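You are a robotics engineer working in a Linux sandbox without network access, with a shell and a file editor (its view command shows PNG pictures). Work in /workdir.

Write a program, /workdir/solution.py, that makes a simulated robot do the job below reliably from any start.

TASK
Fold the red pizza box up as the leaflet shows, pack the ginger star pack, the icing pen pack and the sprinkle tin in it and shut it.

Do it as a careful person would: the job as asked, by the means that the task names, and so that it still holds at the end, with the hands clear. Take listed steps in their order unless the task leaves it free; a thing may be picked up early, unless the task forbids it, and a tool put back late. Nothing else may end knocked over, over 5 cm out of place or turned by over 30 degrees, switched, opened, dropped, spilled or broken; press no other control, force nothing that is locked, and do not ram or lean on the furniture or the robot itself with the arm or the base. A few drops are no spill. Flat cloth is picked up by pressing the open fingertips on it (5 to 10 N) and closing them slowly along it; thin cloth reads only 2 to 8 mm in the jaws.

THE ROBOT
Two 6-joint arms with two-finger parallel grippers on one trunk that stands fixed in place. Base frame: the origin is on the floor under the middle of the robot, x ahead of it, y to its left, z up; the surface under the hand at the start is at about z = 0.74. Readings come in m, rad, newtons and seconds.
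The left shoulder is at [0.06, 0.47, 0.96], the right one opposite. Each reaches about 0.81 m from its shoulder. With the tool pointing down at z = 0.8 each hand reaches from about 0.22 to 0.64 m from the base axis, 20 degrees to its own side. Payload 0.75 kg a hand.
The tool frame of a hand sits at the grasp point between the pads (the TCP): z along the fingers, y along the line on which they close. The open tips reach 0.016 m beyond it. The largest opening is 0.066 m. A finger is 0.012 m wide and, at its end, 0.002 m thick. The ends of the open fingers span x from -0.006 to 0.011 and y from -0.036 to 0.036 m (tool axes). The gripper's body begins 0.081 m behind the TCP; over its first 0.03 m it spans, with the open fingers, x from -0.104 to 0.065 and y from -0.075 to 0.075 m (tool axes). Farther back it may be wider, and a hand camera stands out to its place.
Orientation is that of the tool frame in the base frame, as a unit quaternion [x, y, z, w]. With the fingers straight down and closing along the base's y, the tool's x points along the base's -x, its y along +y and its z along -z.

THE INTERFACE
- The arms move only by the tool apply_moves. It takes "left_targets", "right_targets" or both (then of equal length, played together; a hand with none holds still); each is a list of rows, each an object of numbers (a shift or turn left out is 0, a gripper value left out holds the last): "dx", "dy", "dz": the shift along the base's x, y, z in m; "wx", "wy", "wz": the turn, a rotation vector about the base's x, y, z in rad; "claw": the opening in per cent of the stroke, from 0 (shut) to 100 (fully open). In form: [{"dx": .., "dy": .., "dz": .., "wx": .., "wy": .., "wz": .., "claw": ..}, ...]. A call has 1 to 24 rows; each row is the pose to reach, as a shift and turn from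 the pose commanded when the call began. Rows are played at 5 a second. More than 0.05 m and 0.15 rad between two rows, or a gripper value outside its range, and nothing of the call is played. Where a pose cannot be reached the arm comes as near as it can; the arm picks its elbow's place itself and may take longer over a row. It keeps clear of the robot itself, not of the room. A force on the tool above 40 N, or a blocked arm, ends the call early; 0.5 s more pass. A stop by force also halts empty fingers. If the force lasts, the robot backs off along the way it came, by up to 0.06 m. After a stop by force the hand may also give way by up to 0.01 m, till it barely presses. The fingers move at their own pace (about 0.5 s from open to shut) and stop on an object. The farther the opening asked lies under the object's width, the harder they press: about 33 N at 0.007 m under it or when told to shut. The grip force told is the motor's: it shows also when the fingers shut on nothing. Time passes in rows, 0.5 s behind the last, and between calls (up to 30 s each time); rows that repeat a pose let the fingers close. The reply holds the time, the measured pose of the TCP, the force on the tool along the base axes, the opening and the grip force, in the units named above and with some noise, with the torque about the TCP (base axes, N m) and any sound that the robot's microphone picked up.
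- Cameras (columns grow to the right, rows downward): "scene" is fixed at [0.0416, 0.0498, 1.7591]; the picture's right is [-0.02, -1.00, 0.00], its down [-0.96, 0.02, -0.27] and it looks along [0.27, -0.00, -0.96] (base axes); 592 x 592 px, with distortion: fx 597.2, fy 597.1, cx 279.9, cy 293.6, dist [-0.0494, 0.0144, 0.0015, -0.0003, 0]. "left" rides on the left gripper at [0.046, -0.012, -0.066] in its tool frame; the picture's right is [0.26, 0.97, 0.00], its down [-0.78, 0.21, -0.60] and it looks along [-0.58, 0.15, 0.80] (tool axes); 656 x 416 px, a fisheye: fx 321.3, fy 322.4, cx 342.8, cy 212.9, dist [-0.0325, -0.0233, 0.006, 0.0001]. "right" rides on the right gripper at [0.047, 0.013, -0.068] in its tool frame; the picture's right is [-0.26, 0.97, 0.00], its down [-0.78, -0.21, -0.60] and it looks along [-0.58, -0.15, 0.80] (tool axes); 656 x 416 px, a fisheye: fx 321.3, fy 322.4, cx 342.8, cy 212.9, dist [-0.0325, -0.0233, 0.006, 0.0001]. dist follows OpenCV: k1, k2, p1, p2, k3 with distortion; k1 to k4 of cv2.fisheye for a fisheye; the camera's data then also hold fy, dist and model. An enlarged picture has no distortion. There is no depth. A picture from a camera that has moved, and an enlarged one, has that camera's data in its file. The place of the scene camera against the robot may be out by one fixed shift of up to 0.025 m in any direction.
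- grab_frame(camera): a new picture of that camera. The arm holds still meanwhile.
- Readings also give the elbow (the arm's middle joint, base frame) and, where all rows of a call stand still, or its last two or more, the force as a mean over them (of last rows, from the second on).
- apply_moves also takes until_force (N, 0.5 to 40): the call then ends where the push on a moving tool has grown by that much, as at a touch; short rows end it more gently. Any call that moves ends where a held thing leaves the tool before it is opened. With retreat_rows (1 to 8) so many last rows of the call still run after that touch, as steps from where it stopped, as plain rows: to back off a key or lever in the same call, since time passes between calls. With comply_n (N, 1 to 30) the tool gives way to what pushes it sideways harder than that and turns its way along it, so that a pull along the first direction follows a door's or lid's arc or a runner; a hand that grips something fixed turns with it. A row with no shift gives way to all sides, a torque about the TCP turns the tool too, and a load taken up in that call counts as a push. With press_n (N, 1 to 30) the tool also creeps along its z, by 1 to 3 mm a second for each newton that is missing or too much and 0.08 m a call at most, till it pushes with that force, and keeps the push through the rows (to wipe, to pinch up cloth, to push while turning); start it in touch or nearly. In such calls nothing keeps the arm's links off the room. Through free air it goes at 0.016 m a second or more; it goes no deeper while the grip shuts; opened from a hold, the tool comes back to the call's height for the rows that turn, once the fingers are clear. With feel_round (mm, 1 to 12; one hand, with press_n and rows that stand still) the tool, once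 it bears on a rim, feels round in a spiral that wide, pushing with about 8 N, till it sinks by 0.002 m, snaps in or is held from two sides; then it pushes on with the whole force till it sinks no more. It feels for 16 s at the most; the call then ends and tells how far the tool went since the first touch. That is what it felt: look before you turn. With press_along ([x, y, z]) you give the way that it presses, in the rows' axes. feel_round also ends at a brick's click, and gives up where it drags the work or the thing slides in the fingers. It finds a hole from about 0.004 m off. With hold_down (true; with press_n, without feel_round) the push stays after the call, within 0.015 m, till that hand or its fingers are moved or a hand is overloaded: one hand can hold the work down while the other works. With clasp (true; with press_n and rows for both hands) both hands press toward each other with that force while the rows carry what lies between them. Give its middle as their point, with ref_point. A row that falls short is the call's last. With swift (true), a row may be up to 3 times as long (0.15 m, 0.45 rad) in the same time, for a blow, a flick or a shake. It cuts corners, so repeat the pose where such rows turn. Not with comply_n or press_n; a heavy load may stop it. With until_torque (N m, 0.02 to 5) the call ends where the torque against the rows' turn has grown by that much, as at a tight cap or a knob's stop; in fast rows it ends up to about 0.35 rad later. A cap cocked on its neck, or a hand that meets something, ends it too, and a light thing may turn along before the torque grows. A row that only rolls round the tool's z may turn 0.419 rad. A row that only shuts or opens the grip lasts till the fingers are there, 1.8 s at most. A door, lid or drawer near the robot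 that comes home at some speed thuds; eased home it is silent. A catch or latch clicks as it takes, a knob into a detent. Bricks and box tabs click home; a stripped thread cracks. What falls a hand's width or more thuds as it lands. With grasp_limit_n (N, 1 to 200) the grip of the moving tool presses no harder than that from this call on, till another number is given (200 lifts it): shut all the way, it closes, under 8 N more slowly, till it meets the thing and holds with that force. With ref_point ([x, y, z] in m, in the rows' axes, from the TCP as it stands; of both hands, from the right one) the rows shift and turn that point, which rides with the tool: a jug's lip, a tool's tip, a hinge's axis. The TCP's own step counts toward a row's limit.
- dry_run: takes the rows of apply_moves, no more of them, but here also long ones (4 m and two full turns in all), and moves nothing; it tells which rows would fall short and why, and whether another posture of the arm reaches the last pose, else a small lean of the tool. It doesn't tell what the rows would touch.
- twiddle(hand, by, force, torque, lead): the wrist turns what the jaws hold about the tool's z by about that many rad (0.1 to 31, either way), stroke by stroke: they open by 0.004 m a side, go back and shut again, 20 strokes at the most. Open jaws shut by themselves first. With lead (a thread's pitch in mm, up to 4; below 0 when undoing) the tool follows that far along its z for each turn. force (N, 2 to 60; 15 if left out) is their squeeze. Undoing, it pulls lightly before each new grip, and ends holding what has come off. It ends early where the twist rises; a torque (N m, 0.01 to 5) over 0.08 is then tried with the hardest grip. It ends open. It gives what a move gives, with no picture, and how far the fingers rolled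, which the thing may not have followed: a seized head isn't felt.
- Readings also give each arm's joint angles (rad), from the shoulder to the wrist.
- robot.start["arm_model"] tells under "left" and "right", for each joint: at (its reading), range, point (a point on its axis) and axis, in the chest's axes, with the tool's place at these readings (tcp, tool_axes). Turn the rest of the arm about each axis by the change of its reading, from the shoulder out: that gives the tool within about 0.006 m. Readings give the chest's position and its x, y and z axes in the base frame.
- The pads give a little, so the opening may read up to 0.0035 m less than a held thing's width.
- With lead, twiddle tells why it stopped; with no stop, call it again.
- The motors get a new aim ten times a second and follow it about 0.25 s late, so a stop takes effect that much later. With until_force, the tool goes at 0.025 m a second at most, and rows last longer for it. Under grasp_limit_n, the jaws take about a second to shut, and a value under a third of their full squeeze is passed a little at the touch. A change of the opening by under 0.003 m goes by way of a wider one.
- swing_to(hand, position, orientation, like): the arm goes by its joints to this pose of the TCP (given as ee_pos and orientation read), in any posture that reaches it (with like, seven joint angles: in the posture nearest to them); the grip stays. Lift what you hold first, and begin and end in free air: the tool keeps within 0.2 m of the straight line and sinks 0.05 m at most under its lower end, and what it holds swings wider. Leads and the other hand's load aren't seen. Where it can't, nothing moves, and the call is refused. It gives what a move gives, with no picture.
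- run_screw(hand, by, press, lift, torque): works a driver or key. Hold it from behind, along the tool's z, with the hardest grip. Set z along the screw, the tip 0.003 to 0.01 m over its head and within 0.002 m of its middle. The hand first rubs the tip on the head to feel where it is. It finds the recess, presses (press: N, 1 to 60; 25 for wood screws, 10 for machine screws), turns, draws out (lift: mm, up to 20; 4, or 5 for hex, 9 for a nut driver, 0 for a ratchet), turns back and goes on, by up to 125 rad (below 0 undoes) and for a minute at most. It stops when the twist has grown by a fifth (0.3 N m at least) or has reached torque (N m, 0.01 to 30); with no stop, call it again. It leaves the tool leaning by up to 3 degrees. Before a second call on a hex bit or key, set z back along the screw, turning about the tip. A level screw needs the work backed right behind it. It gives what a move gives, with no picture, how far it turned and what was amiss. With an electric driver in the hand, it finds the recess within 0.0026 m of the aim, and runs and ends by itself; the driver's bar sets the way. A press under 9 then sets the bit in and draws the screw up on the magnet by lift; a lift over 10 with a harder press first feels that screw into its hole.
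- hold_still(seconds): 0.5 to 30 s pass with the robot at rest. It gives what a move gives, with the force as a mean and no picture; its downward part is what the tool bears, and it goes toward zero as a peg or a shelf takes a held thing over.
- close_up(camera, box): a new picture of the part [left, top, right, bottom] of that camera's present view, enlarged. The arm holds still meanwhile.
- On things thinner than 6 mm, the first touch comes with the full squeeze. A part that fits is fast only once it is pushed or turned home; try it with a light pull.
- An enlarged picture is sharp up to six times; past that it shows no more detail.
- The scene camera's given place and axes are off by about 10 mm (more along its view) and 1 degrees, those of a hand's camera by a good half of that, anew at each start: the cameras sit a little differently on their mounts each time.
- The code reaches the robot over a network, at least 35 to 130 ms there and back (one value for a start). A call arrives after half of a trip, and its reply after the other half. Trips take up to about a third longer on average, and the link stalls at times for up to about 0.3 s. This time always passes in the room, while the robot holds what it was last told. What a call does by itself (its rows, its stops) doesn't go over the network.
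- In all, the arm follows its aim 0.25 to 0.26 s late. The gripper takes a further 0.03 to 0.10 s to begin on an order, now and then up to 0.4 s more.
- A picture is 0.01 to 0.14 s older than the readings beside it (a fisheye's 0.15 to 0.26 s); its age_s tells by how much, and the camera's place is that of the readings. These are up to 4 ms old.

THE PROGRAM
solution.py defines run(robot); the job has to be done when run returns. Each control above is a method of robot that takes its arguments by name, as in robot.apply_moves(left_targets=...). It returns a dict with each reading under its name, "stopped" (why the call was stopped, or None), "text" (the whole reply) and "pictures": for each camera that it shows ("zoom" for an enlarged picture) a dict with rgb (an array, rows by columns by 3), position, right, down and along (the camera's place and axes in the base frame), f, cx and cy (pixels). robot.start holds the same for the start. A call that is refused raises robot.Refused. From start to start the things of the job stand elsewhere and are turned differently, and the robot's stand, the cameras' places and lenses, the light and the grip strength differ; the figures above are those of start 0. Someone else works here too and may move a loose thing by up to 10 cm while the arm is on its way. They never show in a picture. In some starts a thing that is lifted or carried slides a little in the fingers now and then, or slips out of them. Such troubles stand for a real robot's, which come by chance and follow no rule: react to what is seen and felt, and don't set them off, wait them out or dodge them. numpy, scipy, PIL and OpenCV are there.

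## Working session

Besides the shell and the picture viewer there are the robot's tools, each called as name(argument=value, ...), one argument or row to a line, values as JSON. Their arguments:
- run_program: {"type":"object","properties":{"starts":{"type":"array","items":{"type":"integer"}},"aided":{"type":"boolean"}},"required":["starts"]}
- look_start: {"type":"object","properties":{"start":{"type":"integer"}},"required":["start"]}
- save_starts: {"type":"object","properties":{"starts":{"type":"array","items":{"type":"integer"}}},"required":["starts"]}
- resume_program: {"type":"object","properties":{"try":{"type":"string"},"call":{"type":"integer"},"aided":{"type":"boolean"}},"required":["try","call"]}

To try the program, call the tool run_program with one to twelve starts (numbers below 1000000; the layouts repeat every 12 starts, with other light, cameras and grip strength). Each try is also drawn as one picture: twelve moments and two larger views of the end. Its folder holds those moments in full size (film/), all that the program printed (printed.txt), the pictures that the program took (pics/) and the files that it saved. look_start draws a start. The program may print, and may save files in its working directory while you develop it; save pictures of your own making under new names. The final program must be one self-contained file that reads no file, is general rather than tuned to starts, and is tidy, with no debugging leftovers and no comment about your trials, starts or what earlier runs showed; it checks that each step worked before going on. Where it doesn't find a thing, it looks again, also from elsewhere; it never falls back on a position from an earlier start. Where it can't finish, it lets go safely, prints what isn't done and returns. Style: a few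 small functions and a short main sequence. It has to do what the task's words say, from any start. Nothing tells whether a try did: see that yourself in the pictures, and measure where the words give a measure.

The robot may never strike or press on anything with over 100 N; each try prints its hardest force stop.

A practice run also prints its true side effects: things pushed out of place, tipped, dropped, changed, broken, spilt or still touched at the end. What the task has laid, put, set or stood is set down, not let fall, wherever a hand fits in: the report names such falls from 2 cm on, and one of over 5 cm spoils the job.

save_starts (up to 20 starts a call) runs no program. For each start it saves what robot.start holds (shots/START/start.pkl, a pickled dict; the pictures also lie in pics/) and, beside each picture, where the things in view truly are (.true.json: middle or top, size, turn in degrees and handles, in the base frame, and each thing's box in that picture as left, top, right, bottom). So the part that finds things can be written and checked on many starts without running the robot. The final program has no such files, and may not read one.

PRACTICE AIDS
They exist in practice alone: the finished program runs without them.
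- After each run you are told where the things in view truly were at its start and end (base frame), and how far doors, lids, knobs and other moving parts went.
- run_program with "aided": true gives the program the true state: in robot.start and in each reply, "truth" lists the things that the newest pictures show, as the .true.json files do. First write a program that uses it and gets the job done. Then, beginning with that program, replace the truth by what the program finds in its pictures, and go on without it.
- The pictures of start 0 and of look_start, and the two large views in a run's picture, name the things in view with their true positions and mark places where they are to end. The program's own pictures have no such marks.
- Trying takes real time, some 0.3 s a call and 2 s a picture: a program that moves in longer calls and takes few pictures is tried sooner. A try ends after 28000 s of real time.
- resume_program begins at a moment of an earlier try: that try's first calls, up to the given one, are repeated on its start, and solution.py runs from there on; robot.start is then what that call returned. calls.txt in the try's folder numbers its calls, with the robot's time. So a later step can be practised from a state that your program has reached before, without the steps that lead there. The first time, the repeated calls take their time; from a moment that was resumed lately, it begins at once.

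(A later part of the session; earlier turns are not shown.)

```bash
cd /workdir; cat parts/j_bench.py; cat parts/i_things.py
```

```text
# ---------------------------------------------------------------- the job

SIDES, WINGS = [("side", -1), ("side", 1)], [("wing", 1), ("wing", -1)]
EARS = [("ear", s, e) for e in (-1, 1) for s in (1, -1)]
WELL_SEEN, BARELY_SEEN = 0.62, 0.4
# Where the hands work best on the box (x, y), and how far in from the table's edge its middle has to lie.
SIDE_STATIONS, PRESS_STATION = [(0.39, -0.14, 0.1), (0.412, -0.14, 0.1)], (0.405, -0.125, 0.07)
FRONT_STATION, LID_STATION, WAITING_STATION = (0.395, -0.04, 0.05), (0.4, 0.06, 0.06), (0.335, -0.3, 0.1)


class Bench:
    """The two arms, right and left, the table, and the box and the things yet to pack as they were seen last."""

    def __init__(self, robot):
        self.arms = right, left = Arm(robot, "right"), Arm(robot, "left")
        right.other, left.other = left, right
        self.table, self.box, self.things = None, None, things()

    def prepare(self):
        """Find the flat box and calibrate both arms on it, till their cameras agree on where it is."""
        right, left = self.arms
        for _ in range(3):
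            left.park()
            self.box, views = survey(right)
            if calibrate(right, self.box, views, 0.006):
                right.park()
                more = survey(left)[1]
                if calibrate(left, self.box, more, 1e-5) and self.see() > WELL_SEEN:
                    return self.chart(views + more)
            right.error, left.error = np.zeros((2, 18))
            right.restart()
            left.restart()
        raise Failed("the arms could not be calibrated")

    def chart(self, views):
        self.table = self.arms[0].table = self.arms[1].table = Table(views, self.box)
        for thing in self.things:
            thing.guess(views)

    def obstacles(self, but=None):
        """The corners of the things that lie outside the box."""
        return [thing.corners(thing.pose) for thing in self.things
                if thing is not but and thing.pose is not None and self.box.ground(thing.pose) == TABLE]

    def nearer_arm(self, thing):
        return self.arms[thing.pose is None or bool(thing.pose[1] > 0.03)]

    def angle(self, *names):
        return sum(self.box.angles.get(name, 0) for name in names)

    def see(self, *loose):
        """Look at the box with both hands' cameras, from other places too if need be; the loose creases may
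        be at any angle. Returns the share of its edges that were found."""
        found, tall = [], "lid" in loose or self.angle("back") > 25
        for shift in (0, 0, 0), (-50, 0, 50), (40, 0, 30):
            for arm in sorted(self.arms, key=lambda arm: np.linalg.norm(arm.aim.point - self.box.at(0, 0))):
                aim = outlook(arm, self.box, shift, tall)
                if not (arm.watching and np.linalg.norm(arm.aim.point - aim.point) < 0.035):
                    arm.visit([aim], TABLE + 0.24 if tall else ABOVE_WALLS, 0.05)
                arm.watching = True
            views = [arm.look() for arm in self.arms]
            for off in [(0, 0, 0)] if not found else product((-0.05, 0.05), (-0.06, 0.06), (-0.15, 0.15)):
                found.append(fit_box(views, search_box(views, Box(self.box.pose + off, self.box.angles), loose)))
            box, share = max(found, key=lambda f: f[1])
            SEEN(self, views, loose, box, share)
            if share > WELL_SEEN:
                break
        self.box = box
        return share

    def watch(self, *loose):
        if self.see(*loose) < BARELY_SEEN:
            raise Failed("the box is not to be seen where and as it should be")

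    def bring(self, station, slack=0.025):
        """Move the box as near to the station as there is room, unless it is about there. A flat one is not turned."""
        for _ in range(4):
            walled, yaw = max(map(self.angle, SIDES)) > 70, self.box.pose[2]
            wish = vec(*station[:2], 0) + (0 if walled else vec(max(-0.1 * np.sin(yaw), 0), 0, yaw))
            goal = self.table.place(self.box, wish, station[2], self.obstacles(), walled)
            off = max(np.linalg.norm(self.box.at(0, y) - Box(goal).at(0, y)) for y in (0, -200))
            margins = [self.table.margins(Box(pose, self.box.angles)) for pose in (goal, self.box.pose)]
            if off < slack and np.ptp(margins, axis=0).max() < 0.009:
                return
            NOTE(("goal", *goal))
            (carry_box if walled else drag_box)(self.arms, self.box, goal)
            self.box.pose = goal
            self.watch()

    def fold(self, name, stroke, station, wanted, least, tries):
        """Repeat a stroke till the crease stays at the wanted angle."""
        before = -90
        for _ in range(tries):
            if self.angle(name) >= wanted:
                break
            self.bring(station, 0.028 if self.angle(name) > before + 2 else 0.012)
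            before = self.angle(name)
            with suppress(Failed):
                stroke(self.arms, self.box, name)
            self.watch(name)
        if self.angle(name) < least:
            raise Failed(f"the {name if isinstance(name, str) else name[0]} stays at {self.angle(name):.0f} degrees")


def set_aside(bench, thing, needed):
    """Carry the thing clear of the needed places. A box that it keeps from its station draws back to make room."""
    if np.linalg.norm(bench.box.pose[:2] - PRESS_STATION[:2]) > 0.08:
        bench.bring(WAITING_STATION, 0.015)
    arm = bench.nearer_arm(thing)
    others = [other for other in bench.things if other is not thing and other.pose is not None]
    taken = [*needed, bench.box.corners(), *bench.table.fixtures, *bench.obstacles(thing),
             *(other.corners(pulled(arm, other)) for other in others)]
    find(arm, bench.box, thing)
    if room(thing.corners(thing.pose), *needed) < 0.015:
        with suppress(Failed):
            move_thing(arm, bench.box, thing, islice(free_spots(arm, thing, taken), 10))
        find(arm, bench.box, thing)


def clear_way(bench):
    """Set aside the things that lie where both hands will work on the box."""
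    places = [bench.table.place(bench.box, vec(x, y, 0), depth, [], True)
              for x, y, depth in (PRESS_STATION, FRONT_STATION)]
    needed = [Box(places[0], bench.box.angles).corners(), Box(places[1], {SIDES[1]: 40}).corners()]
    for thing in 3 * bench.things:
        if thing.pose is not None and room(thing.corners(thing.pose), *needed) < 0.015:
            set_aside(bench, thing, needed)


def fold_sides(bench):
    """Raise the sides before the right arm, or before the left if the table is turned that way, then press them."""
    mirror = vec(1, -1 if bench.table.inward[1] > 0.3 else 1, 1)
    for name, station in zip(SIDES, SIDE_STATIONS):
        bench.box.angles.update({("ear", name[1], e): 0 for e in (1, -1)})
        bench.fold(name, raise_flap, station * mirror, 76, 60, 22)
    clear_way(bench)
    for name in SIDES:
        bench.box.angles.update({("ear", name[1], e): -20 for e in (1, -1)})
        bench.fold(name, press_side, PRESS_STATION, 87.5, 78, 2)


def fold_ears(bench):
    for name in EARS:
        bench.fold(name, turn_ear, FRONT_STATION, 80, 72, 4)


def fold_front(bench):
    """Roll the front wall till it stays upright, and press it till its tabs have clicked."""
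    for _ in range(6):
        bench.bring(FRONT_STATION, 0.015)
        roll_front(bench.arms, bench.box)
        bench.watch(*FRONT)
        if bench.angle("front") > 80:
            seat_tabs(bench.arms, bench.box)
            bench.watch(*FRONT)
        if bench.angle("front") > 80:
            bench.box.angles.update(top=88, inner=92)
            if any(arm.clicks for arm in bench.arms):
                return
    if bench.angle("front") <= 80:
        raise Failed("the front wall does not lock")


def fold_lid_flaps(bench):
    for name in WINGS:
        bench.fold(name, raise_flap, LID_STATION, 80, 70, 22)
        bench.fold(name, raise_flap, LID_STATION, 88.5, 82, 3)
    for name in WINGS:
        bench.fold(name, raise_flap, LID_STATION, 88, 82, 2)
    bench.fold("flap", raise_flap, LID_STATION, 65, 55, 16)


def pack(bench, thing):
    """Move the thing till it is seen lying in its row. A pack is set down behind it, where the fingers have room."""
    arm = bench.nearer_arm(thing)
    for attempt in range(14):
        bench.watch()
        bench.bring(LID_STATION if arm.side > 0 else PRESS_STATION, 0.015)
        box = bench.box
        find(arm, box, thing)
        x, y = box.plan(thing.corners(thing.pose)).T
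        NOTE(("lies", *np.round([x.min(), x.max(), y.min(), y.max()])))
        behind, ahead = vec(thing.row - y.min(), y.max() - thing.row) - 500 * thing.size[1]
        if np.abs(x).max() < 74 and max(behind, ahead) < 5 + attempt / 4:
            return
        if np.abs(x).max() < 74 and ahead < 5 and y.min() > -52 and not thing.round():
            nudge(arm, box, thing)
        else:
            move_thing(arm, box, thing, [vec(*box.at(0, thing.row - (0 if thing.round() else 20))[:2], box.pose[2])])
    raise Failed(f"the {thing.name} does not lie in the box")


def pack_things(bench):
    while bench.things:
        pack(bench, bench.things[0])
        bench.things.pop(0)


def shut_lid(bench):
    for _ in range(7):
        bench.bring(LID_STATION)
        (lift_lid if bench.angle(*LID) < 7 else close_lid)(bench.arms, bench.box)
        bench.watch(*LID)
        if bench.angle("back") > 81 and bench.angle(*LID) > 173:
            return
    raise Failed("the lid does not stay shut")


# ---------------------------------------------------------------- the things to pack

RAYS = np.stack([np.cos(np.radians(np.arange(0, 360, 10))), np.sin(np.radians(np.arange(0, 360, 10)))])


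@dataclass
class Thing:
    """A pack or a round tin: its size, its colours in various lights (HSV ranges of top and side),
    its row in the box (mm) and where it was seen last (x, y, yaw)."""
    name: str
    size: np.ndarray
    paints: list
    row: float
    pose: np.ndarray = None

    def round(self):
        return self.size[0] == self.size[1]

    def corners(self, pose, foot=TABLE):
        plan = RAYS.T if self.round() else CORNERS[::2, :2] * 2 - 1
        plan = plan * self.size[:2] / 2 @ rotation(EZ * pose[2])[:2, :2].T + pose[:2]
        return np.vstack([np.c_[plan, np.full(len(plan), z)] for z in (foot, foot + self.size[2])])

    def match(self, view, masks, blob, foot):
        """How far (in metres) the outline that fits the blob best usually misses it, and the pose of that outline."""
        camera, reach, seen = view.camera(), blob @ RAYS, (blob @ RAYS).max(0) + 0.7
        free = sample(cv2.erode(view.arm.mask, np.ones((5, 5)), borderValue=0), blob[reach.argmax(0)]) > 0.99
        grid = GROUND.reshape(-1, 3)[::3] + EZ * self.size[2] / 2
        offs = np.linalg.norm(view.project(grid, camera) - blob.mean(0), axis=1)
        middle = grid[offs.argmin()]

        def misses(pose):
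            lower, upper = np.split(view.project(self.corners(pose, foot), camera) @ RAYS, 2)
            return (np.clip(seen, upper.max(0), np.maximum(lower, upper).max(0)) - seen)[free]

        if free.sum() < 24 or offs.min() > 20:
            return 1, None
        poses = [vec(*middle[:2], yaw) for yaw in np.radians(np.arange(0, 180, 10))]
        pose = min(poses, key=lambda p: np.std(misses(p)))
        for noise in (8, 3, 1.5):
            pose = fit(misses, pose, pose, vec(0.02, 0.02, 0.2), noise)
        outline = view.project(self.corners(pose, foot), camera).astype(np.int32)
        whole, top = (cv2.fillConvexPoly(0 * view.arm.mask, cv2.convexHull(part), 1) * view.arm.mask
                      for part in (outline, np.split(outline, 2)[1]))
        if top[masks[0]].sum() <= 0.4 * top.sum() or whole[masks[-1]].sum() <= 0.02 * whole.sum():
            return 1, None
        return np.percentile(np.abs(misses(pose)), 70) * np.linalg.norm(middle - camera[0]) / view.focal[0], pose

    def spot(self, view, foot=TABLE):
        """Look for the thing in the view. Returns how far its outline is missed; a rough match is kept as a hint."""
        hsv = cv2.cvtColor(cv2.GaussianBlur(view.rgb, (0, 0), 0.7), cv2.COLOR_RGB2HSV)
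        painted = [[cv2.inRange(hsv, *shade) * view.arm.mask > 250 for shade in paint] for paint in self.paints]
        found = [self.match(view, masks, blob, foot) for masks in painted for blob in blobs(np.any(masks, 0))]
        miss, pose = min(found, key=lambda f: f[0], default=(1, None))
        if miss < self.size[0] / 10:
            self.pose = pose
        return miss

    def guess(self, views):
        """Take the middlemost of the places where the views show the thing."""
        poses = [self.pose for view in views if self.spot(view) < 0.003]
        self.pose = min(poses, key=lambda pose: np.linalg.norm((poses - pose)[:, :2], axis=1).sum(), default=None)


def blobs(mask):
    """The outlines of the largest patches."""
    closed = cv2.morphologyEx(mask.astype(np.uint8), cv2.MORPH_CLOSE, np.ones((7, 7)))
    contours = cv2.findContours(closed, cv2.RETR_EXTERNAL, cv2.CHAIN_APPROX_NONE)[0]
    return [c[:, 0] for c in sorted(contours, key=cv2.contourArea)[:-9:-1] if cv2.contourArea(c) > 200]


def things():
    green = [[((40, least, 30), (92, 255, 255))] for least in (35, 70)]
    blue = [[((98, least, 30), (135, 255, 255))] for least in (45, 80, 120)]
    white_and_orange = [[((0, 0, 120), (180, most, 255)), ((13, 160, 30), (28, 255, 255))] for most in (15, 30, 50, 80)]
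    return [Thing("ginger star pack", mm(115, 52, 26), green, 40), Thing("icing pen pack", mm(110, 38, 20), blue, -5.5),
            Thing("sprinkle tin", mm(46, 46, 26), white_and_orange, -56)]


def looks(arm, target, distance):
    """The aims from which the camera sees the target, from all round and then from farther off."""
    outs = [(slant, turn(EZ, heading) @ EX) for headings in ((180, 0), (90, 270)) for slant in (0.45, 0.8, 1.2)
            for heading in headings]
    aims = [arm.gaze(target + (distance + more) * unit(slant * out + EZ), target, np.cross(out, EZ))
            for more in (0, 0.08, 0.16) for slant, out in outs]
    return [aim for aim in aims if arm.comfort(aim) > 0.3]


def find(arm, box, thing):
    """Look for the thing till it is seen well from near by, where it was expected."""
    places = [(0.45, 0.28), (0.62, 0.25), (0.3, 0.35), (0.55, 0.05), (0.5, 0.5), (0.3, 0.15)] * vec(1, arm.side)
    far, fails = cycle(product((0, 5, 10), [box.pose[:2], *places])), 0
    for _ in range(30):
        near = thing.pose is not None and fails < 4
        choice, place = (fails, thing.pose[:2]) if near else next(far)
        target = vec(*place, TABLE + 0.015)
        aims = looks(arm, target, 0.2 if near else 0.32)
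        if aims:
            arm.travel(aims[choice % len(aims)], ABOVE_WALLS, 0.01)
        miss = thing.spot(arm.look(), box.ground(target))
        NOTE(("saw", 1000 * miss))
        if near and miss < 0.003 and np.linalg.norm(thing.pose[:2] - place) < 0.03:
            return
        fails = fails + 1 if near or miss > thing.size[0] / 10 else 0
    raise Failed(f"the {thing.name} was not found")


def grips(arm, box, thing, goal):
    """The ways to take the thing across its width, carry it level and set it down at the goal: the arm and its aims."""
    width, height = thing.size[1], thing.size[2] - 0.014
    take, put = (vec(*pose[:2], box.ground(pose) + height) for pose in (thing.pose, goal))
    way = [take] + [vec(*point[:2], ABOVE_WALLS + 0.005) for point in np.linspace(take, put, 7)] + [put]
    lasts = goal[2] + np.pi * (vec(0, 1) - thing.round() / 2)
    firsts = thing.pose[2] + vec(0, np.pi)
    if thing.round():
        firsts = lasts if box.ground(thing.pose) > TABLE else np.arange(8) * np.pi / 4
    for lean, first, last in product((0, 0.25, -0.25, 0.5, -0.5), firsts, lasts):
        yaws = first + ((last - first + np.pi) % (2 * np.pi) - np.pi) * np.clip(np.arange(-1, 8) / 6, 0, 1)
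        yield arm, [Aim(point, rotation(EZ * yaw) @ axes(vec(lean, 0, -1), EY), width, squeeze=0.006)
                    for point, yaw in zip(way, yaws)], goal


def transfer(arm, box, thing, aims, goal):
    """Pick the thing up, carry it higher than the box's walls and set it down."""
    def loose(aim, room):
        return replace(aim, gap=min(aim.gap + room, JAWS), squeeze=0, push=EZ * 0, rows=4)

    def holds():
        return arm.grip() > 6 and abs(arm.gap() - take.gap) < 0.006

    take, *way, put = aims
    ready = loose(take, 0.008 if box.ground(thing.pose) > TABLE else 0.02)
    if arm.travel(ready.shifted(EZ * 0.025), ABOVE_WALLS, 0.002) and arm.settle(ready, 0.002):
        arm.move(replace(take, rows=5))
        NOTE("gripped")
    if holds() and arm.move(*way) and holds() and arm.settle(way[-1], 0.002) and arm.settle(put.shifted(EZ * 0.035)):
        NOTE("carried")
        arm.move(put.shifted(EZ * 0.004, rows=6), replace(put, push=-EZ * 4, rows=4))
        thing.pose = goal
        NOTE("set")
    elif holds() and arm.aim.point[2] > take.point[2] + 0.01:
        back = [replace(arm.aim, point=vec(*arm.aim.point[:2], way[0].point[2])), way[0], replace(take, rows=8)]
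        arm.move(*(replace(aim, gap=take.gap, squeeze=take.squeeze) for aim in back))
        NOTE("back")
    arm.move(loose(replace(arm.aim, gap=take.gap), 0.005))
    let_go(arm)


def nudge(arm, box, thing):
    """Push a pack forward into its row with the edges of both fingers."""
    x, y = box.plan(thing.corners(thing.pose)).T

    def stroke_with(tool):
        flesh = FINGER @ tool.T
        lead = 1000 * np.max(flesh[flesh[:, 2] < 0.012] @ box.way(0, 1))
        across, height = np.clip(x.mean(), -10, 10), 1000 * (CARD + thing.size[2]) - 12
        return [Aim(box.at(across, edge - lead, height), tool, 0.05, rows=rows)
                for edge, rows in ((y.min() - 5, 1), (thing.row - 500 * thing.size[1], 12))]

    tools = [axes(box.way(0, -lean, -1), box.way(s, 0)) for lean in (0, 0.2) for s in (1, -1)]
    start, end = choose((arm, stroke_with(tool)) for tool in tools)[1]
    if arm.travel(start.shifted(EZ * 0.02), ABOVE_WALLS, 0.002) and arm.move(replace(start, rows=4), end):
        arm.settle(replace(end, rows=1), 0.002)
        thing.pose = vec(*box.at(x.mean(), thing.row)[:2], box.pose[2])
        NOTE("set")
    arm.move(arm.aim.shifted(box.way(0, -0.012), rows=2))
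    let_go(arm)


def pulled(arm, thing):
    """The thing's pose after a pull toward the middle of the arm's reach."""
    return thing.pose + 0.045 * unit(vec(0.35, 0.3 * arm.side, thing.pose[2]) - thing.pose)


def pull_in(arm, box, thing):
    """Slide a thing that cannot be taken where it lies."""
    top, way = vec(*thing.pose[:2], TABLE + thing.size[2]), pulled(arm, thing) - thing.pose
    drag([arm], [top, top + unit(way) * thing.size[1] / 4], way, box.rims())
    thing.pose = pulled(arm, thing)


def move_thing(arm, box, thing, goals):
    """Carry the thing to one of the goals, or first pull it into reach."""
    options = [option for goal in goals for option in grips(arm, box, thing, goal)]
    if options and all(arm.comfort(*aims[:2]) < 0.15 for _, aims, _ in options):
        pull_in(arm, box, thing)
    else:
        transfer(arm, box, thing, *choose(options, avoid=box.rims())[1:])


def free_spots(arm, thing, taken):
    """The poses in easy reach in which the thing would lie on the table clear of what is taken, the nearest first."""
    points = GROUND[::3, ::3, :2].reshape(-1, 2)
    reach, way = (np.linalg.norm(points - start[:2], axis=1) for start in (arm.shoulder, thing.pose))
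    for point in sorted(points[(reach < 0.63) & (way < 0.35)], key=lambda p: np.linalg.norm(p - thing.pose[:2])):
        for pose in (vec(*point, yaw) for yaw in np.radians(np.arange(0, 180, 30))):
            corners = thing.corners(pose)
            if arm.table.depth(corners).min() > 0.03 and room(corners, *taken) > 0.02:
                yield pose
```

```bash
cd /workdir; cat parts/g_pair.py; cat parts/z_run.py; cat tmp/edit.py
```

```text
# ---------------------------------------------------------------- folding with two hands

ABOVE_WALLS = TABLE + 0.085
FINGER = np.array([mm(x, y, -h) for h in range(0, 60, 3) for x in (-4.8 - 0.35 * h, 4.8 + 0.21 * h)
                   for y in (0.09 * h, 1.5 + 0.41 * h)])


def swept(aims):
    return np.vstack([aim.hull(LATTICE) for aim in aims])


def hold_down(arm, points, avoid):
    """Press the box down at one of the points that the table bears, keeping clear of the points to avoid."""
    options = ((arm, [Aim(point, tool, 0)]) for point in points if arm.table.depth(point) > 0.015
               for tool in arm.stances(point, (0, 15, 30, 45)))
    aim, = choose(options, avoid=avoid)[1]
    aim = aim.shifted(EZ * 0.0048 * abs(aim.tool[2, 0]))
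    arm.travel(aim.shifted(EZ * 0.008), ABOVE_WALLS, 0.002)
    pressed = replace(aim, push=-EZ * 15)
    arm.move(aim, pressed) and arm.move(replace(pressed, rows=3), press=15, hold_down=True)


def let_go(arm):
    arm.move(arm.aim.shifted(EZ * 0.01, push=EZ * 0, rows=2), arm.aim.shifted(EZ * 0.05, push=EZ * 0, rows=1))


def touch(box, name, angle, place, tool, finger=0, gap=0.0, force=0, **more):
    """One fingertip, or both shut, against the outside of a side or an ear that is folded to this angle."""
    spin, shift = box.bent({name: angle}).frames()[name]
    flesh = np.vstack([FINGER * vec(1, f, 1) for f in (1, -1) if f != -finger]) @ tool.T @ spin
    depth = flesh[np.abs(place[0] + flesh[:, 0]) < 0.134, 2].max() + CARD / 2
    return Aim(shift + spin @ (place - EZ * depth), tool, gap, finger, force * spin[:, 2], **more)


def side_strokes(arm, box, name, target):
    """The ways to push a raised side over and down: the arm, the aims there and the aims back."""
    s, rest = name[1], box.angles[name]
    angles = np.linspace(rest - 14, target, 8)
    for y in (25, 0, -45):
        for tool in arm.stances(box.at(81 * s, y), (0, 15)):
            aims = [touch(box, name, angle, mm(126 * s, y, 0), tool, force=force, rows=3)
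                    for angle, force in zip(angles, np.interp(angles, (rest, 130, 160), (0, 6, 11)))]
            eased = [replace(aim, push=aim.push / 2, rows=2) for aim, angle in zip(aims, angles) if angle > 92]
            yield arm, aims, eased[::-1]


def ear_strokes(arm, box, name, target, leans):
    """The ways to turn an ear in. The outer finger pushes it low down, so that the side stays up; then the
    inner finger takes over and squeezes it toward the side. A back ear is held there, so that it stays
    out of the back wall's way."""
    _, s, e = name
    angles = np.linspace(box.angles[name] - 14 if box.angles[name] > 30 else -58, 115, 12)
    gaps, box = np.interp(angles, (-58, 20), (JAWS, 0.036)), box.bent({("side", s): max(box.angles["side", s], 84)})
    for lean in leans:
        for outer in (1, -1):
            tool = axes(box.way(0, -e * np.tan(np.radians(lean)), -1), box.way(outer * s, 0))
            aims = [touch(box, name, angle, mm(x * s, 125 * e, 0), tool, outer, gap, rows=2)
                    for angle, x, gap in zip(angles, np.linspace(95, 101, 12), gaps)]
            aims.append(replace(aims[-1], gap=0, rows=4))
            aims.append(touch(box, name, 85, mm(101 * s, 125 * e, 0), tool, outer, rows=3))
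            for angle in np.linspace(85, target, 9):
                aim = touch(box, name, angle, mm(101 * s, 125 * e, 0), tool, -outer, rows=2)
                spare = np.interp(angle, (105, 130), (0.018, 0))
                aims.append(replace(aim, gap=min(0.083 + spare - (aim.point - box.at(0, 0)) @ box.way(s, 0), JAWS)))
            aims[14].rows = 6
            aims += [replace(aims[-1], rows=6)] * (e < 0)
            yield arm, aims, aims[22:14:-1] + [aims[14].shifted(box.way(0, 0.008 * e))]


def stroke(box, *strokes):
    """Make the most comfortable of the strokes while the other hand holds the box."""
    arm, there, back = choose(*strokes)
    holds = [(0, -60), (0, -110), (0, -200)]
    if arm.side < 0:
        holds = [(0, 60), (0, 115), (0, 170), (45, 125), (70, 125), (20, 35), (-10, 10)]
    hold_down(arm.other, [box.at(x, y, 3) for x, y in holds], np.vstack([box.rims(), swept(there[::2])]))
    if arm.travel(there[0], ABOVE_WALLS, 0.002):
        if arm.move(*there[1:], there[-1]) and there[-1].push.any() and arm.insist(there[-1], 26):
            arm.move(replace(arm.aim, rows=48))
        NOTE("swept")
        arm.move(*back)
    let_go(arm)
    let_go(arm.other)


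def press_side(arms, box, name):
    stroke(box, side_strokes(arms[0], box, name, 150))


def turn_ear(arms, box, name):
    stroke(box, *(ear_strokes(arms[name[2] > 0], box, name, 164, leans) for leans in ((15, 25, 35), (45,))))


class Chain:
    """A row of panels that one hand moves while the other holds the floor. Points in the row's middle plane
    are complex numbers: outward from its first crease, and up. For more reach, the fingers slant across the row."""

    def __init__(self, box, names, finger, slant=0):
        panel = PANELS[names[0]]
        self.box, self.names, self.finger, self.slant = box, names, finger, box.way(slant, 0)
        self.lengths = vec(*(np.ptp(PANELS[name].corners[:, 1]) for name in names))
        self.origin = box.at(0, panel.pivot[1] * 1000, CARD * 500)
        self.out, self.angles = box.way(*np.cross(EZ, panel.axis)), vec(*(box.angles.get(name, 0) for name in names))

    def face(self, angles, short=0.0):
        """The point on the outside of the last panel, this far short of its end."""
        ways = np.exp(1j * np.radians(np.cumsum(angles)))
        return ways @ self.lengths[:len(ways)] - ways[-1] * (short + 0.5j * CARD)

    def aim(self, point, lean, gap=JAWS, outer=False, **more):
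        """The inner or the outer fingertip at this point, with the fingers pointing inward by the lean."""
        cos, sin = np.cos(np.radians(lean)), np.sin(np.radians(lean))
        tool = axes(self.slant - sin * self.out - cos * EZ, self.finger * (sin * EZ - cos * self.out))
        return Aim(self.origin + self.out * point.real + EZ * point.imag, tool, gap,
                   -self.finger if outer else self.finger, **more)

    def scoop(self, angles, under):
        """The outer finger this far under the end of the row."""
        tip = self.face(angles) - under * np.exp(1j * np.radians(max(sum(angles), 40)))
        return complex(tip.real, max(tip.imag, 0.005))

    def raising(self, upright, folded, slack=0.0):
        """The aims that scoop the row up to the first set of angles and push it on to the second. Its end may
        lie off its place by the slack; the finger gives that up on the way, or a flap would wedge in the jaws."""
        angles = np.vstack([np.linspace(self.angles, upright, 22), np.linspace(upright, folded, 9)])
        tips = [self.scoop(a, 0.018 + np.interp(sum(a - self.angles), (20, 45), (slack, 0))) for a in angles]
        low = 1j * max(tips[0].imag - slack, 0.005)
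        return [self.aim(self.face(self.angles).real + 0.009 + slack + low, 30, outer=True),
                self.aim(tips[0].real + low, 45, outer=True, rows=5)] + [self.aim(tip, 45, outer=True) for tip in tips]

    def span(self, inner, outer, **more):
        """The inner and the outer fingertip at these points."""
        return self.aim(inner, -np.degrees(np.angle(outer - inner)), abs(outer - inner), **more)

    def hand_over(self, tip):
        """The inner fingertip takes the outer one's place, and that goes over the corner and behind the first panel."""
        behind = complex(0.002, 0.043)
        gap, lean = min(abs(behind - tip) + 0.012, JAWS), -np.degrees(np.angle(behind - tip))
        return [self.aim(tip, 45, 0, outer=True, rows=6), self.aim(tip, lean - 32, 0, rows=5),
                self.aim(tip, lean - 32, gap, rows=8), self.aim(tip, lean, gap, rows=6), self.span(tip, behind, rows=3)]

    def space(self, *poses):
        return np.vstack([self.box.bent(dict(zip(self.names, angles))).rims() for angles in poses])


def choose_chain(arm, box, names, path, avoid=NOWHERE):
    """The chain in whose grasp the arm follows the path most comfortably, and the aims of that path."""
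    def options(slant):
        for finger in (1, -1):
            chain = Chain(box, names, finger, slant)
            aims = path(chain)
            yield arm, aims[::1 + len(aims) // 25], chain, aims

    return choose(*map(options, (0, 0.25, 0.5)), avoid=avoid)[2:]


FRONT, LID = ("front", "top", "inner"), ("back", "lid")
# Stages of the roll: the top's and the inner wall's angle, the fingertip's mm from the wall's end, its force.
CREASE = [(50, 9, 20, 6), (51, 9, 28, 8), (55, 9, 35, 11), (66, 11, 35, 14), (78, 12, 35, 17), *[(94, 13, 35, 19)] * 7,
          (70, 5, 35, 8), (45, 5, 35, 0), (45, 5, 20, 0)]
ROLL = [(55, 8, 20, 7), (70, 11, 20, 8), (82, 13, 20, 8), (92, 14, 20, 8), (92, 24, 19, 7), (92, 36, 19, 6),
        (90, 48, 18, 6), (90, 62, 17, 4), (90, 76, 17, 3), (90, 90, 17, 1)]


def rolling(chain, stages):
    """The aims that fold the top and the inner wall down, with the outer finger behind the front wall."""
    aims = []
    for top, inner, short, force in stages:
        tip, push = chain.face([91, top, inner], short / 1000), -EZ * force - chain.out * (2 if force else 7)
        aims.append(chain.span(tip, complex(0.001, min(0.043, tip.imag)), squeeze=0.002, rows=3, push=push))
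    return aims


def front_path(chain):
    """The aims that raise the front wall, get the outer finger behind it and roll the inner wall over the ears.
    The narrow top is creased first, by a push close to it."""
    if chain.angles[1:].sum() > 70:
        angles = np.linspace(chain.angles[0] - 18, 91, 6)
        return [chain.aim(chain.face([angle], 0.01), 45, outer=True, rows=3) for angle in angles] + rolling(chain, ROLL)
    hooked = np.maximum([91, 48, 10], chain.angles)
    aims = chain.raising(np.maximum([91, 7, 6], chain.angles), hooked) + chain.hand_over(chain.face(hooked, 0.02))
    aims[-14:] = [replace(aim, push=-chain.out * 3 - EZ * 4) for aim in aims[-14:]]
    return aims + rolling(chain, CREASE + ROLL)


def squeeze_home(arm, chain, aim):
    """Squeeze the two walls together, rocking the hand till the tabs have got past the floor.
    Then slide the fingers down, which draws the tabs into their slots."""
    def rocking(squeeze, push):
        aims = [Aim(aim.tip(), turn(np.cross(EZ, chain.out), lean) @ aim.tool, aim.gap, 0, -EZ * push, squeeze, 4)
                for lean in (0, 12, -12, 0)]
        return [rocked for rocked in aims if arm.comfort(rocked) > -0.5]

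    going = arm.move(replace(aim, squeeze=0.009, rows=4))
    NOTE("squeezed")
    for _ in range(3):
        if going and 0.0135 < arm.gap() < 0.026:
            going = arm.move(*rocking(0.009, 0))
            NOTE("rocked")
    for push in 14, 24:
        if going and arm.gap() < 0.0135 and not arm.clicks:
            going = arm.move(*rocking(0.005, push))
            NOTE("slid")


def roll_front(arms, box):
    """Roll the front wall over the ears. If it lies flat, the box is tilted so that a finger gets under it."""
    flat = Chain(box, FRONT, 1).face([box.angles.get(name, 0) for name in FRONT]).imag < 0.008
    arm, tilted = arms[1], dict(zip(FRONT, (6, 3, 3))) if flat else {}
    chain, aims = choose_chain(arm, box.bent(tilted), FRONT, front_path)
    going = arm.travel(aims[0], ABOVE_WALLS + 0.04 * (not flat))
    if flat:
        carry_box([arm.other], box, box.pose, lambda: arm.move(aims[1]))
    avoid = np.vstack([swept(aims[-43::3]), chain.space((90, 0, 0), (90, 45, 0), (90, 90, 0))])
    hold_down(arm.other, [box.at(0, y, 3) for y in (-20, -45)], avoid)
    if going and arm.move(*aims[1:]):
        NOTE("front")
        squeeze_home(arm, chain, aims[-1])
    arm.move(Aim(arm.now().point, arm.aim.tool, min(max(arm.gap() + 0.006, 0.02), JAWS), push=arm.aim.push / 2, rows=3))
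    NOTE("opened")
    let_go(arm)
    let_go(arm.other)


def seat_tabs(arms, box):
    """Press on the rolled wall's top, over its inner side, so that its tabs go all the way into the slots."""
    def options(lean):
        for x, s in product((0, 20, 40), (1, -1)):
            point = box.at(x, 82 - 17 * lean, 56)
            if arms[1].table.depth(point) > 0:
                yield arms[1], [Aim(point, axes(box.way(0, -lean, -1), box.way(s, 0)), 0.05)]

    arm, (aim,) = choose(options(0), options(0.3))
    if arm.travel(aim.shifted(EZ * 0.012), ABOVE_WALLS, 0.002):
        arm.move(aim, replace(aim, push=-EZ * 22, rows=5), replace(aim, push=-EZ * 22, rows=30))
        NOTE("pressed")
    let_go(arm)


def lid_lift(box, finger, lean):
    """The aims that raise the flat lid by its flap."""
    states = np.linspace((box.angles.get("back", 0), box.angles["flap"]), (56, box.angles["flap"] - 14), 16)
    frames = [box.bent({"back": back, "flap": flap}).frames()["flap"] for back, flap in states]
    return [Aim(shift + spin @ mm(0, -327, 0), axes(spin @ vec(lean, 1, 0), finger * spin[:, 2]), CARD, squeeze=0.003)
            for spin, shift in frames]


def lid_push(chain):
    """The aims that raise the lid by its end and then slide down its outside, till the upper finger holds it
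    ajar and the lower one backs the back wall. The wings pass only over an upright wall, so a lid whose
    crease has been bent before is left alone till the wall is up."""
    upright, gap, behind = [92, 14], 0.051, complex(0.002, 0.043)
    aims = [chain.aim(chain.face(upright, 0.1) + 0.07, 83, gap, True)]
    if chain.angles.sum() < 95:
        aims = chain.raising([92, 0], upright, 0.012) + [chain.aim(chain.face(upright, 0.03), 85, outer=True)]
    aims.append(chain.aim(chain.face(upright, 0.1), 83, gap, True, rows=8))
    if chain.angles.sum() < 50:
        aims += [chain.aim(chain.face(upright, 0.05), 46, gap, rows=6),
                 chain.aim(chain.face([91, 25], 0.117), 46, gap, push=-EZ * 4 - chain.out * 3, rows=10)]
    else:
        aims += [chain.aim(behind + 0.02 - 0.005j, 68, gap, True, rows=12),
                 chain.aim(behind - 0.002j, 66, gap, True, push=-chain.out * 4, rows=8)]
    return aims + [chain.span(chain.face([91, 50], 0.121), behind, push=-EZ * 6 - chain.out * 4, rows=10)]


def lid_tuck(chain):
    """The aims that come down astride the lid's front corner, steer the flap in and press the lid shut."""
    aims = [chain.aim(chain.face([90, lid], 0.02), -4, 0.044, True, rows=5) for lid in (28, 42, 56)]
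    chain = Chain(chain.box, chain.names, chain.finger)
    aims.append(chain.aim(chain.face([90, 57, 100], 0.015), -24, 0.036, push=chain.out * 2, rows=5))
    aims += [chain.aim(chain.face([90, lid, flap], 0.015), -45, 0.031, push=chain.out * force, rows=3)
             for lid, flap, force in ((60, 108, 2), (66, 110, 3), (72, 110, 3), (78, 104, 2))]
    return aims + [chain.aim(chain.face([90, 79], 0.018), 0, 0.026, True, rows=9),
                   chain.aim(chain.face([90, 90], 0.018), 0, 0.026, True, push=-EZ * 8, rows=6)]


def steer_in(arm, aims):
    """Steer the flap into the box. If it lands on the front wall, go back and take it lower down."""
    for lower in 0, 0.004:
        way = aims[:3] + [aim.shifted(-EZ * lower) for aim in aims[3:-1]] + aims[-1:]
        if arm.move(*way[1:], way[-1]) and arm.now().point[2] < way[-1].tip()[2] + 0.0095:
            NOTE("tucked")
            return True
        NOTE("blocked")
        arm.move(*(replace(aim, push=EZ * 0, rows=2) for aim in way[-2::-1]))
    return False


def hold_front(arms, box):
    """Hold the box by its front wall, clear of the lid's way. Returns the lid's chain and its aims."""
    chain, aims = choose_chain(arms[0], box, LID, lid_push)
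    avoid = np.vstack([swept(aims[-3:]), chain.space((90, 30), (90, 45), (90, 55))])
    hold_down(arms[1], [box.at(x, 83, 56) for x in (0, 20, 40, 60)], avoid)
    return chain, aims


def lift_lid(arms, box):
    """Bend the lid up by its flap, so that it stays clear of the table."""
    hold_front(arms, box)
    arm, aims = choose((arms[0], lid_lift(box, finger, lean)) for lean in (0, 0.25, 0.5) for finger in (1, -1))
    if arm.travel(replace(aims[0], gap=0.03, squeeze=0), ABOVE_WALLS) and arm.move(replace(aims[0], rows=4), *aims):
        NOTE("lifted")
        arm.move(replace(aims[-1], rows=24), *aims[:6:-1])
    arm.move(replace(arm.aim, gap=0.03, squeeze=0, rows=3))
    let_go(arm)
    let_go(arm.other)


def close_lid(arms, box):
    """One hand brings the lid over, the other tucks its flap in and holds it shut while its creases settle."""
    (arm, holder), (chain, aims) = arms, hold_front(arms, box)
    going = arm.travel(aims[0], TABLE + 0.07 + chain.face(chain.angles).imag, 0.003) and arm.move(*aims[1:])
    NOTE("ajar")
    eased = replace(holder.aim, push=EZ * 0)
    holder.move(eased.shifted(EZ * 0.004, rows=2), eased.shifted(box.way(0, 0.07, 0.03)))
    aims = choose_chain(holder, box, LID + ("flap",), lid_tuck, swept([arm.aim]))[1]
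    going = going and holder.travel(aims[0], TABLE + 0.21, 0.002)
    going = going and steer_in(holder, aims[:-2]) and holder.move(*aims[-2:])
    NOTE("shut")
    arm.move(*(arm.aim.shifted(box.way(0, -back, up), push=EZ * 0) for back, up in ((0.02, 0.02), (0.08, 0.1))))
    holder.move(replace(holder.aim, rows=100 if going else 1))
    holder.move(holder.aim.shifted(EZ * 0.02, push=EZ * 0, rows=8))
    let_go(holder)


def run(robot):
    bench = Bench(robot)
    steps = [(Bench.prepare, "finding the box"), (fold_sides, "the sides"), (fold_ears, "the ears"),
             (fold_front, "the front wall"), (fold_lid_flaps, "the lid's wings and flap"),
             (pack_things, "packing"), (shut_lid, "shutting the lid")]
    try:
        while steps:
            steps[0][0](bench)
            steps.pop(0)
        print("The box is folded, packed and shut.")
    except Failed as reason:
        print(f"Stopped, because {reason}. Not done: {', '.join(name for _, name in steps)}.")
    for arm in bench.arms:
        with suppress(Failed):
            arm.move(replace(arm.aim, gap=min(arm.gap() + 0.01, JAWS), squeeze=0, push=EZ * 0, rows=3))
            arm.park(TABLE + 0.2)
def edit(p,*pairs):
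    p='/workdir/parts/'+p if '/' not in p else '/workdir/'+p; s=open(p).read()
    for a,b in pairs:
        if isinstance(a,tuple): a=s[s.index(a[0]):s.index(a[1],s.index(a[0]))]
        assert s.count(a)==1,(p,a,s.count(a)); s=s.replace(a,b)
    open(p,'w').write(s)
```

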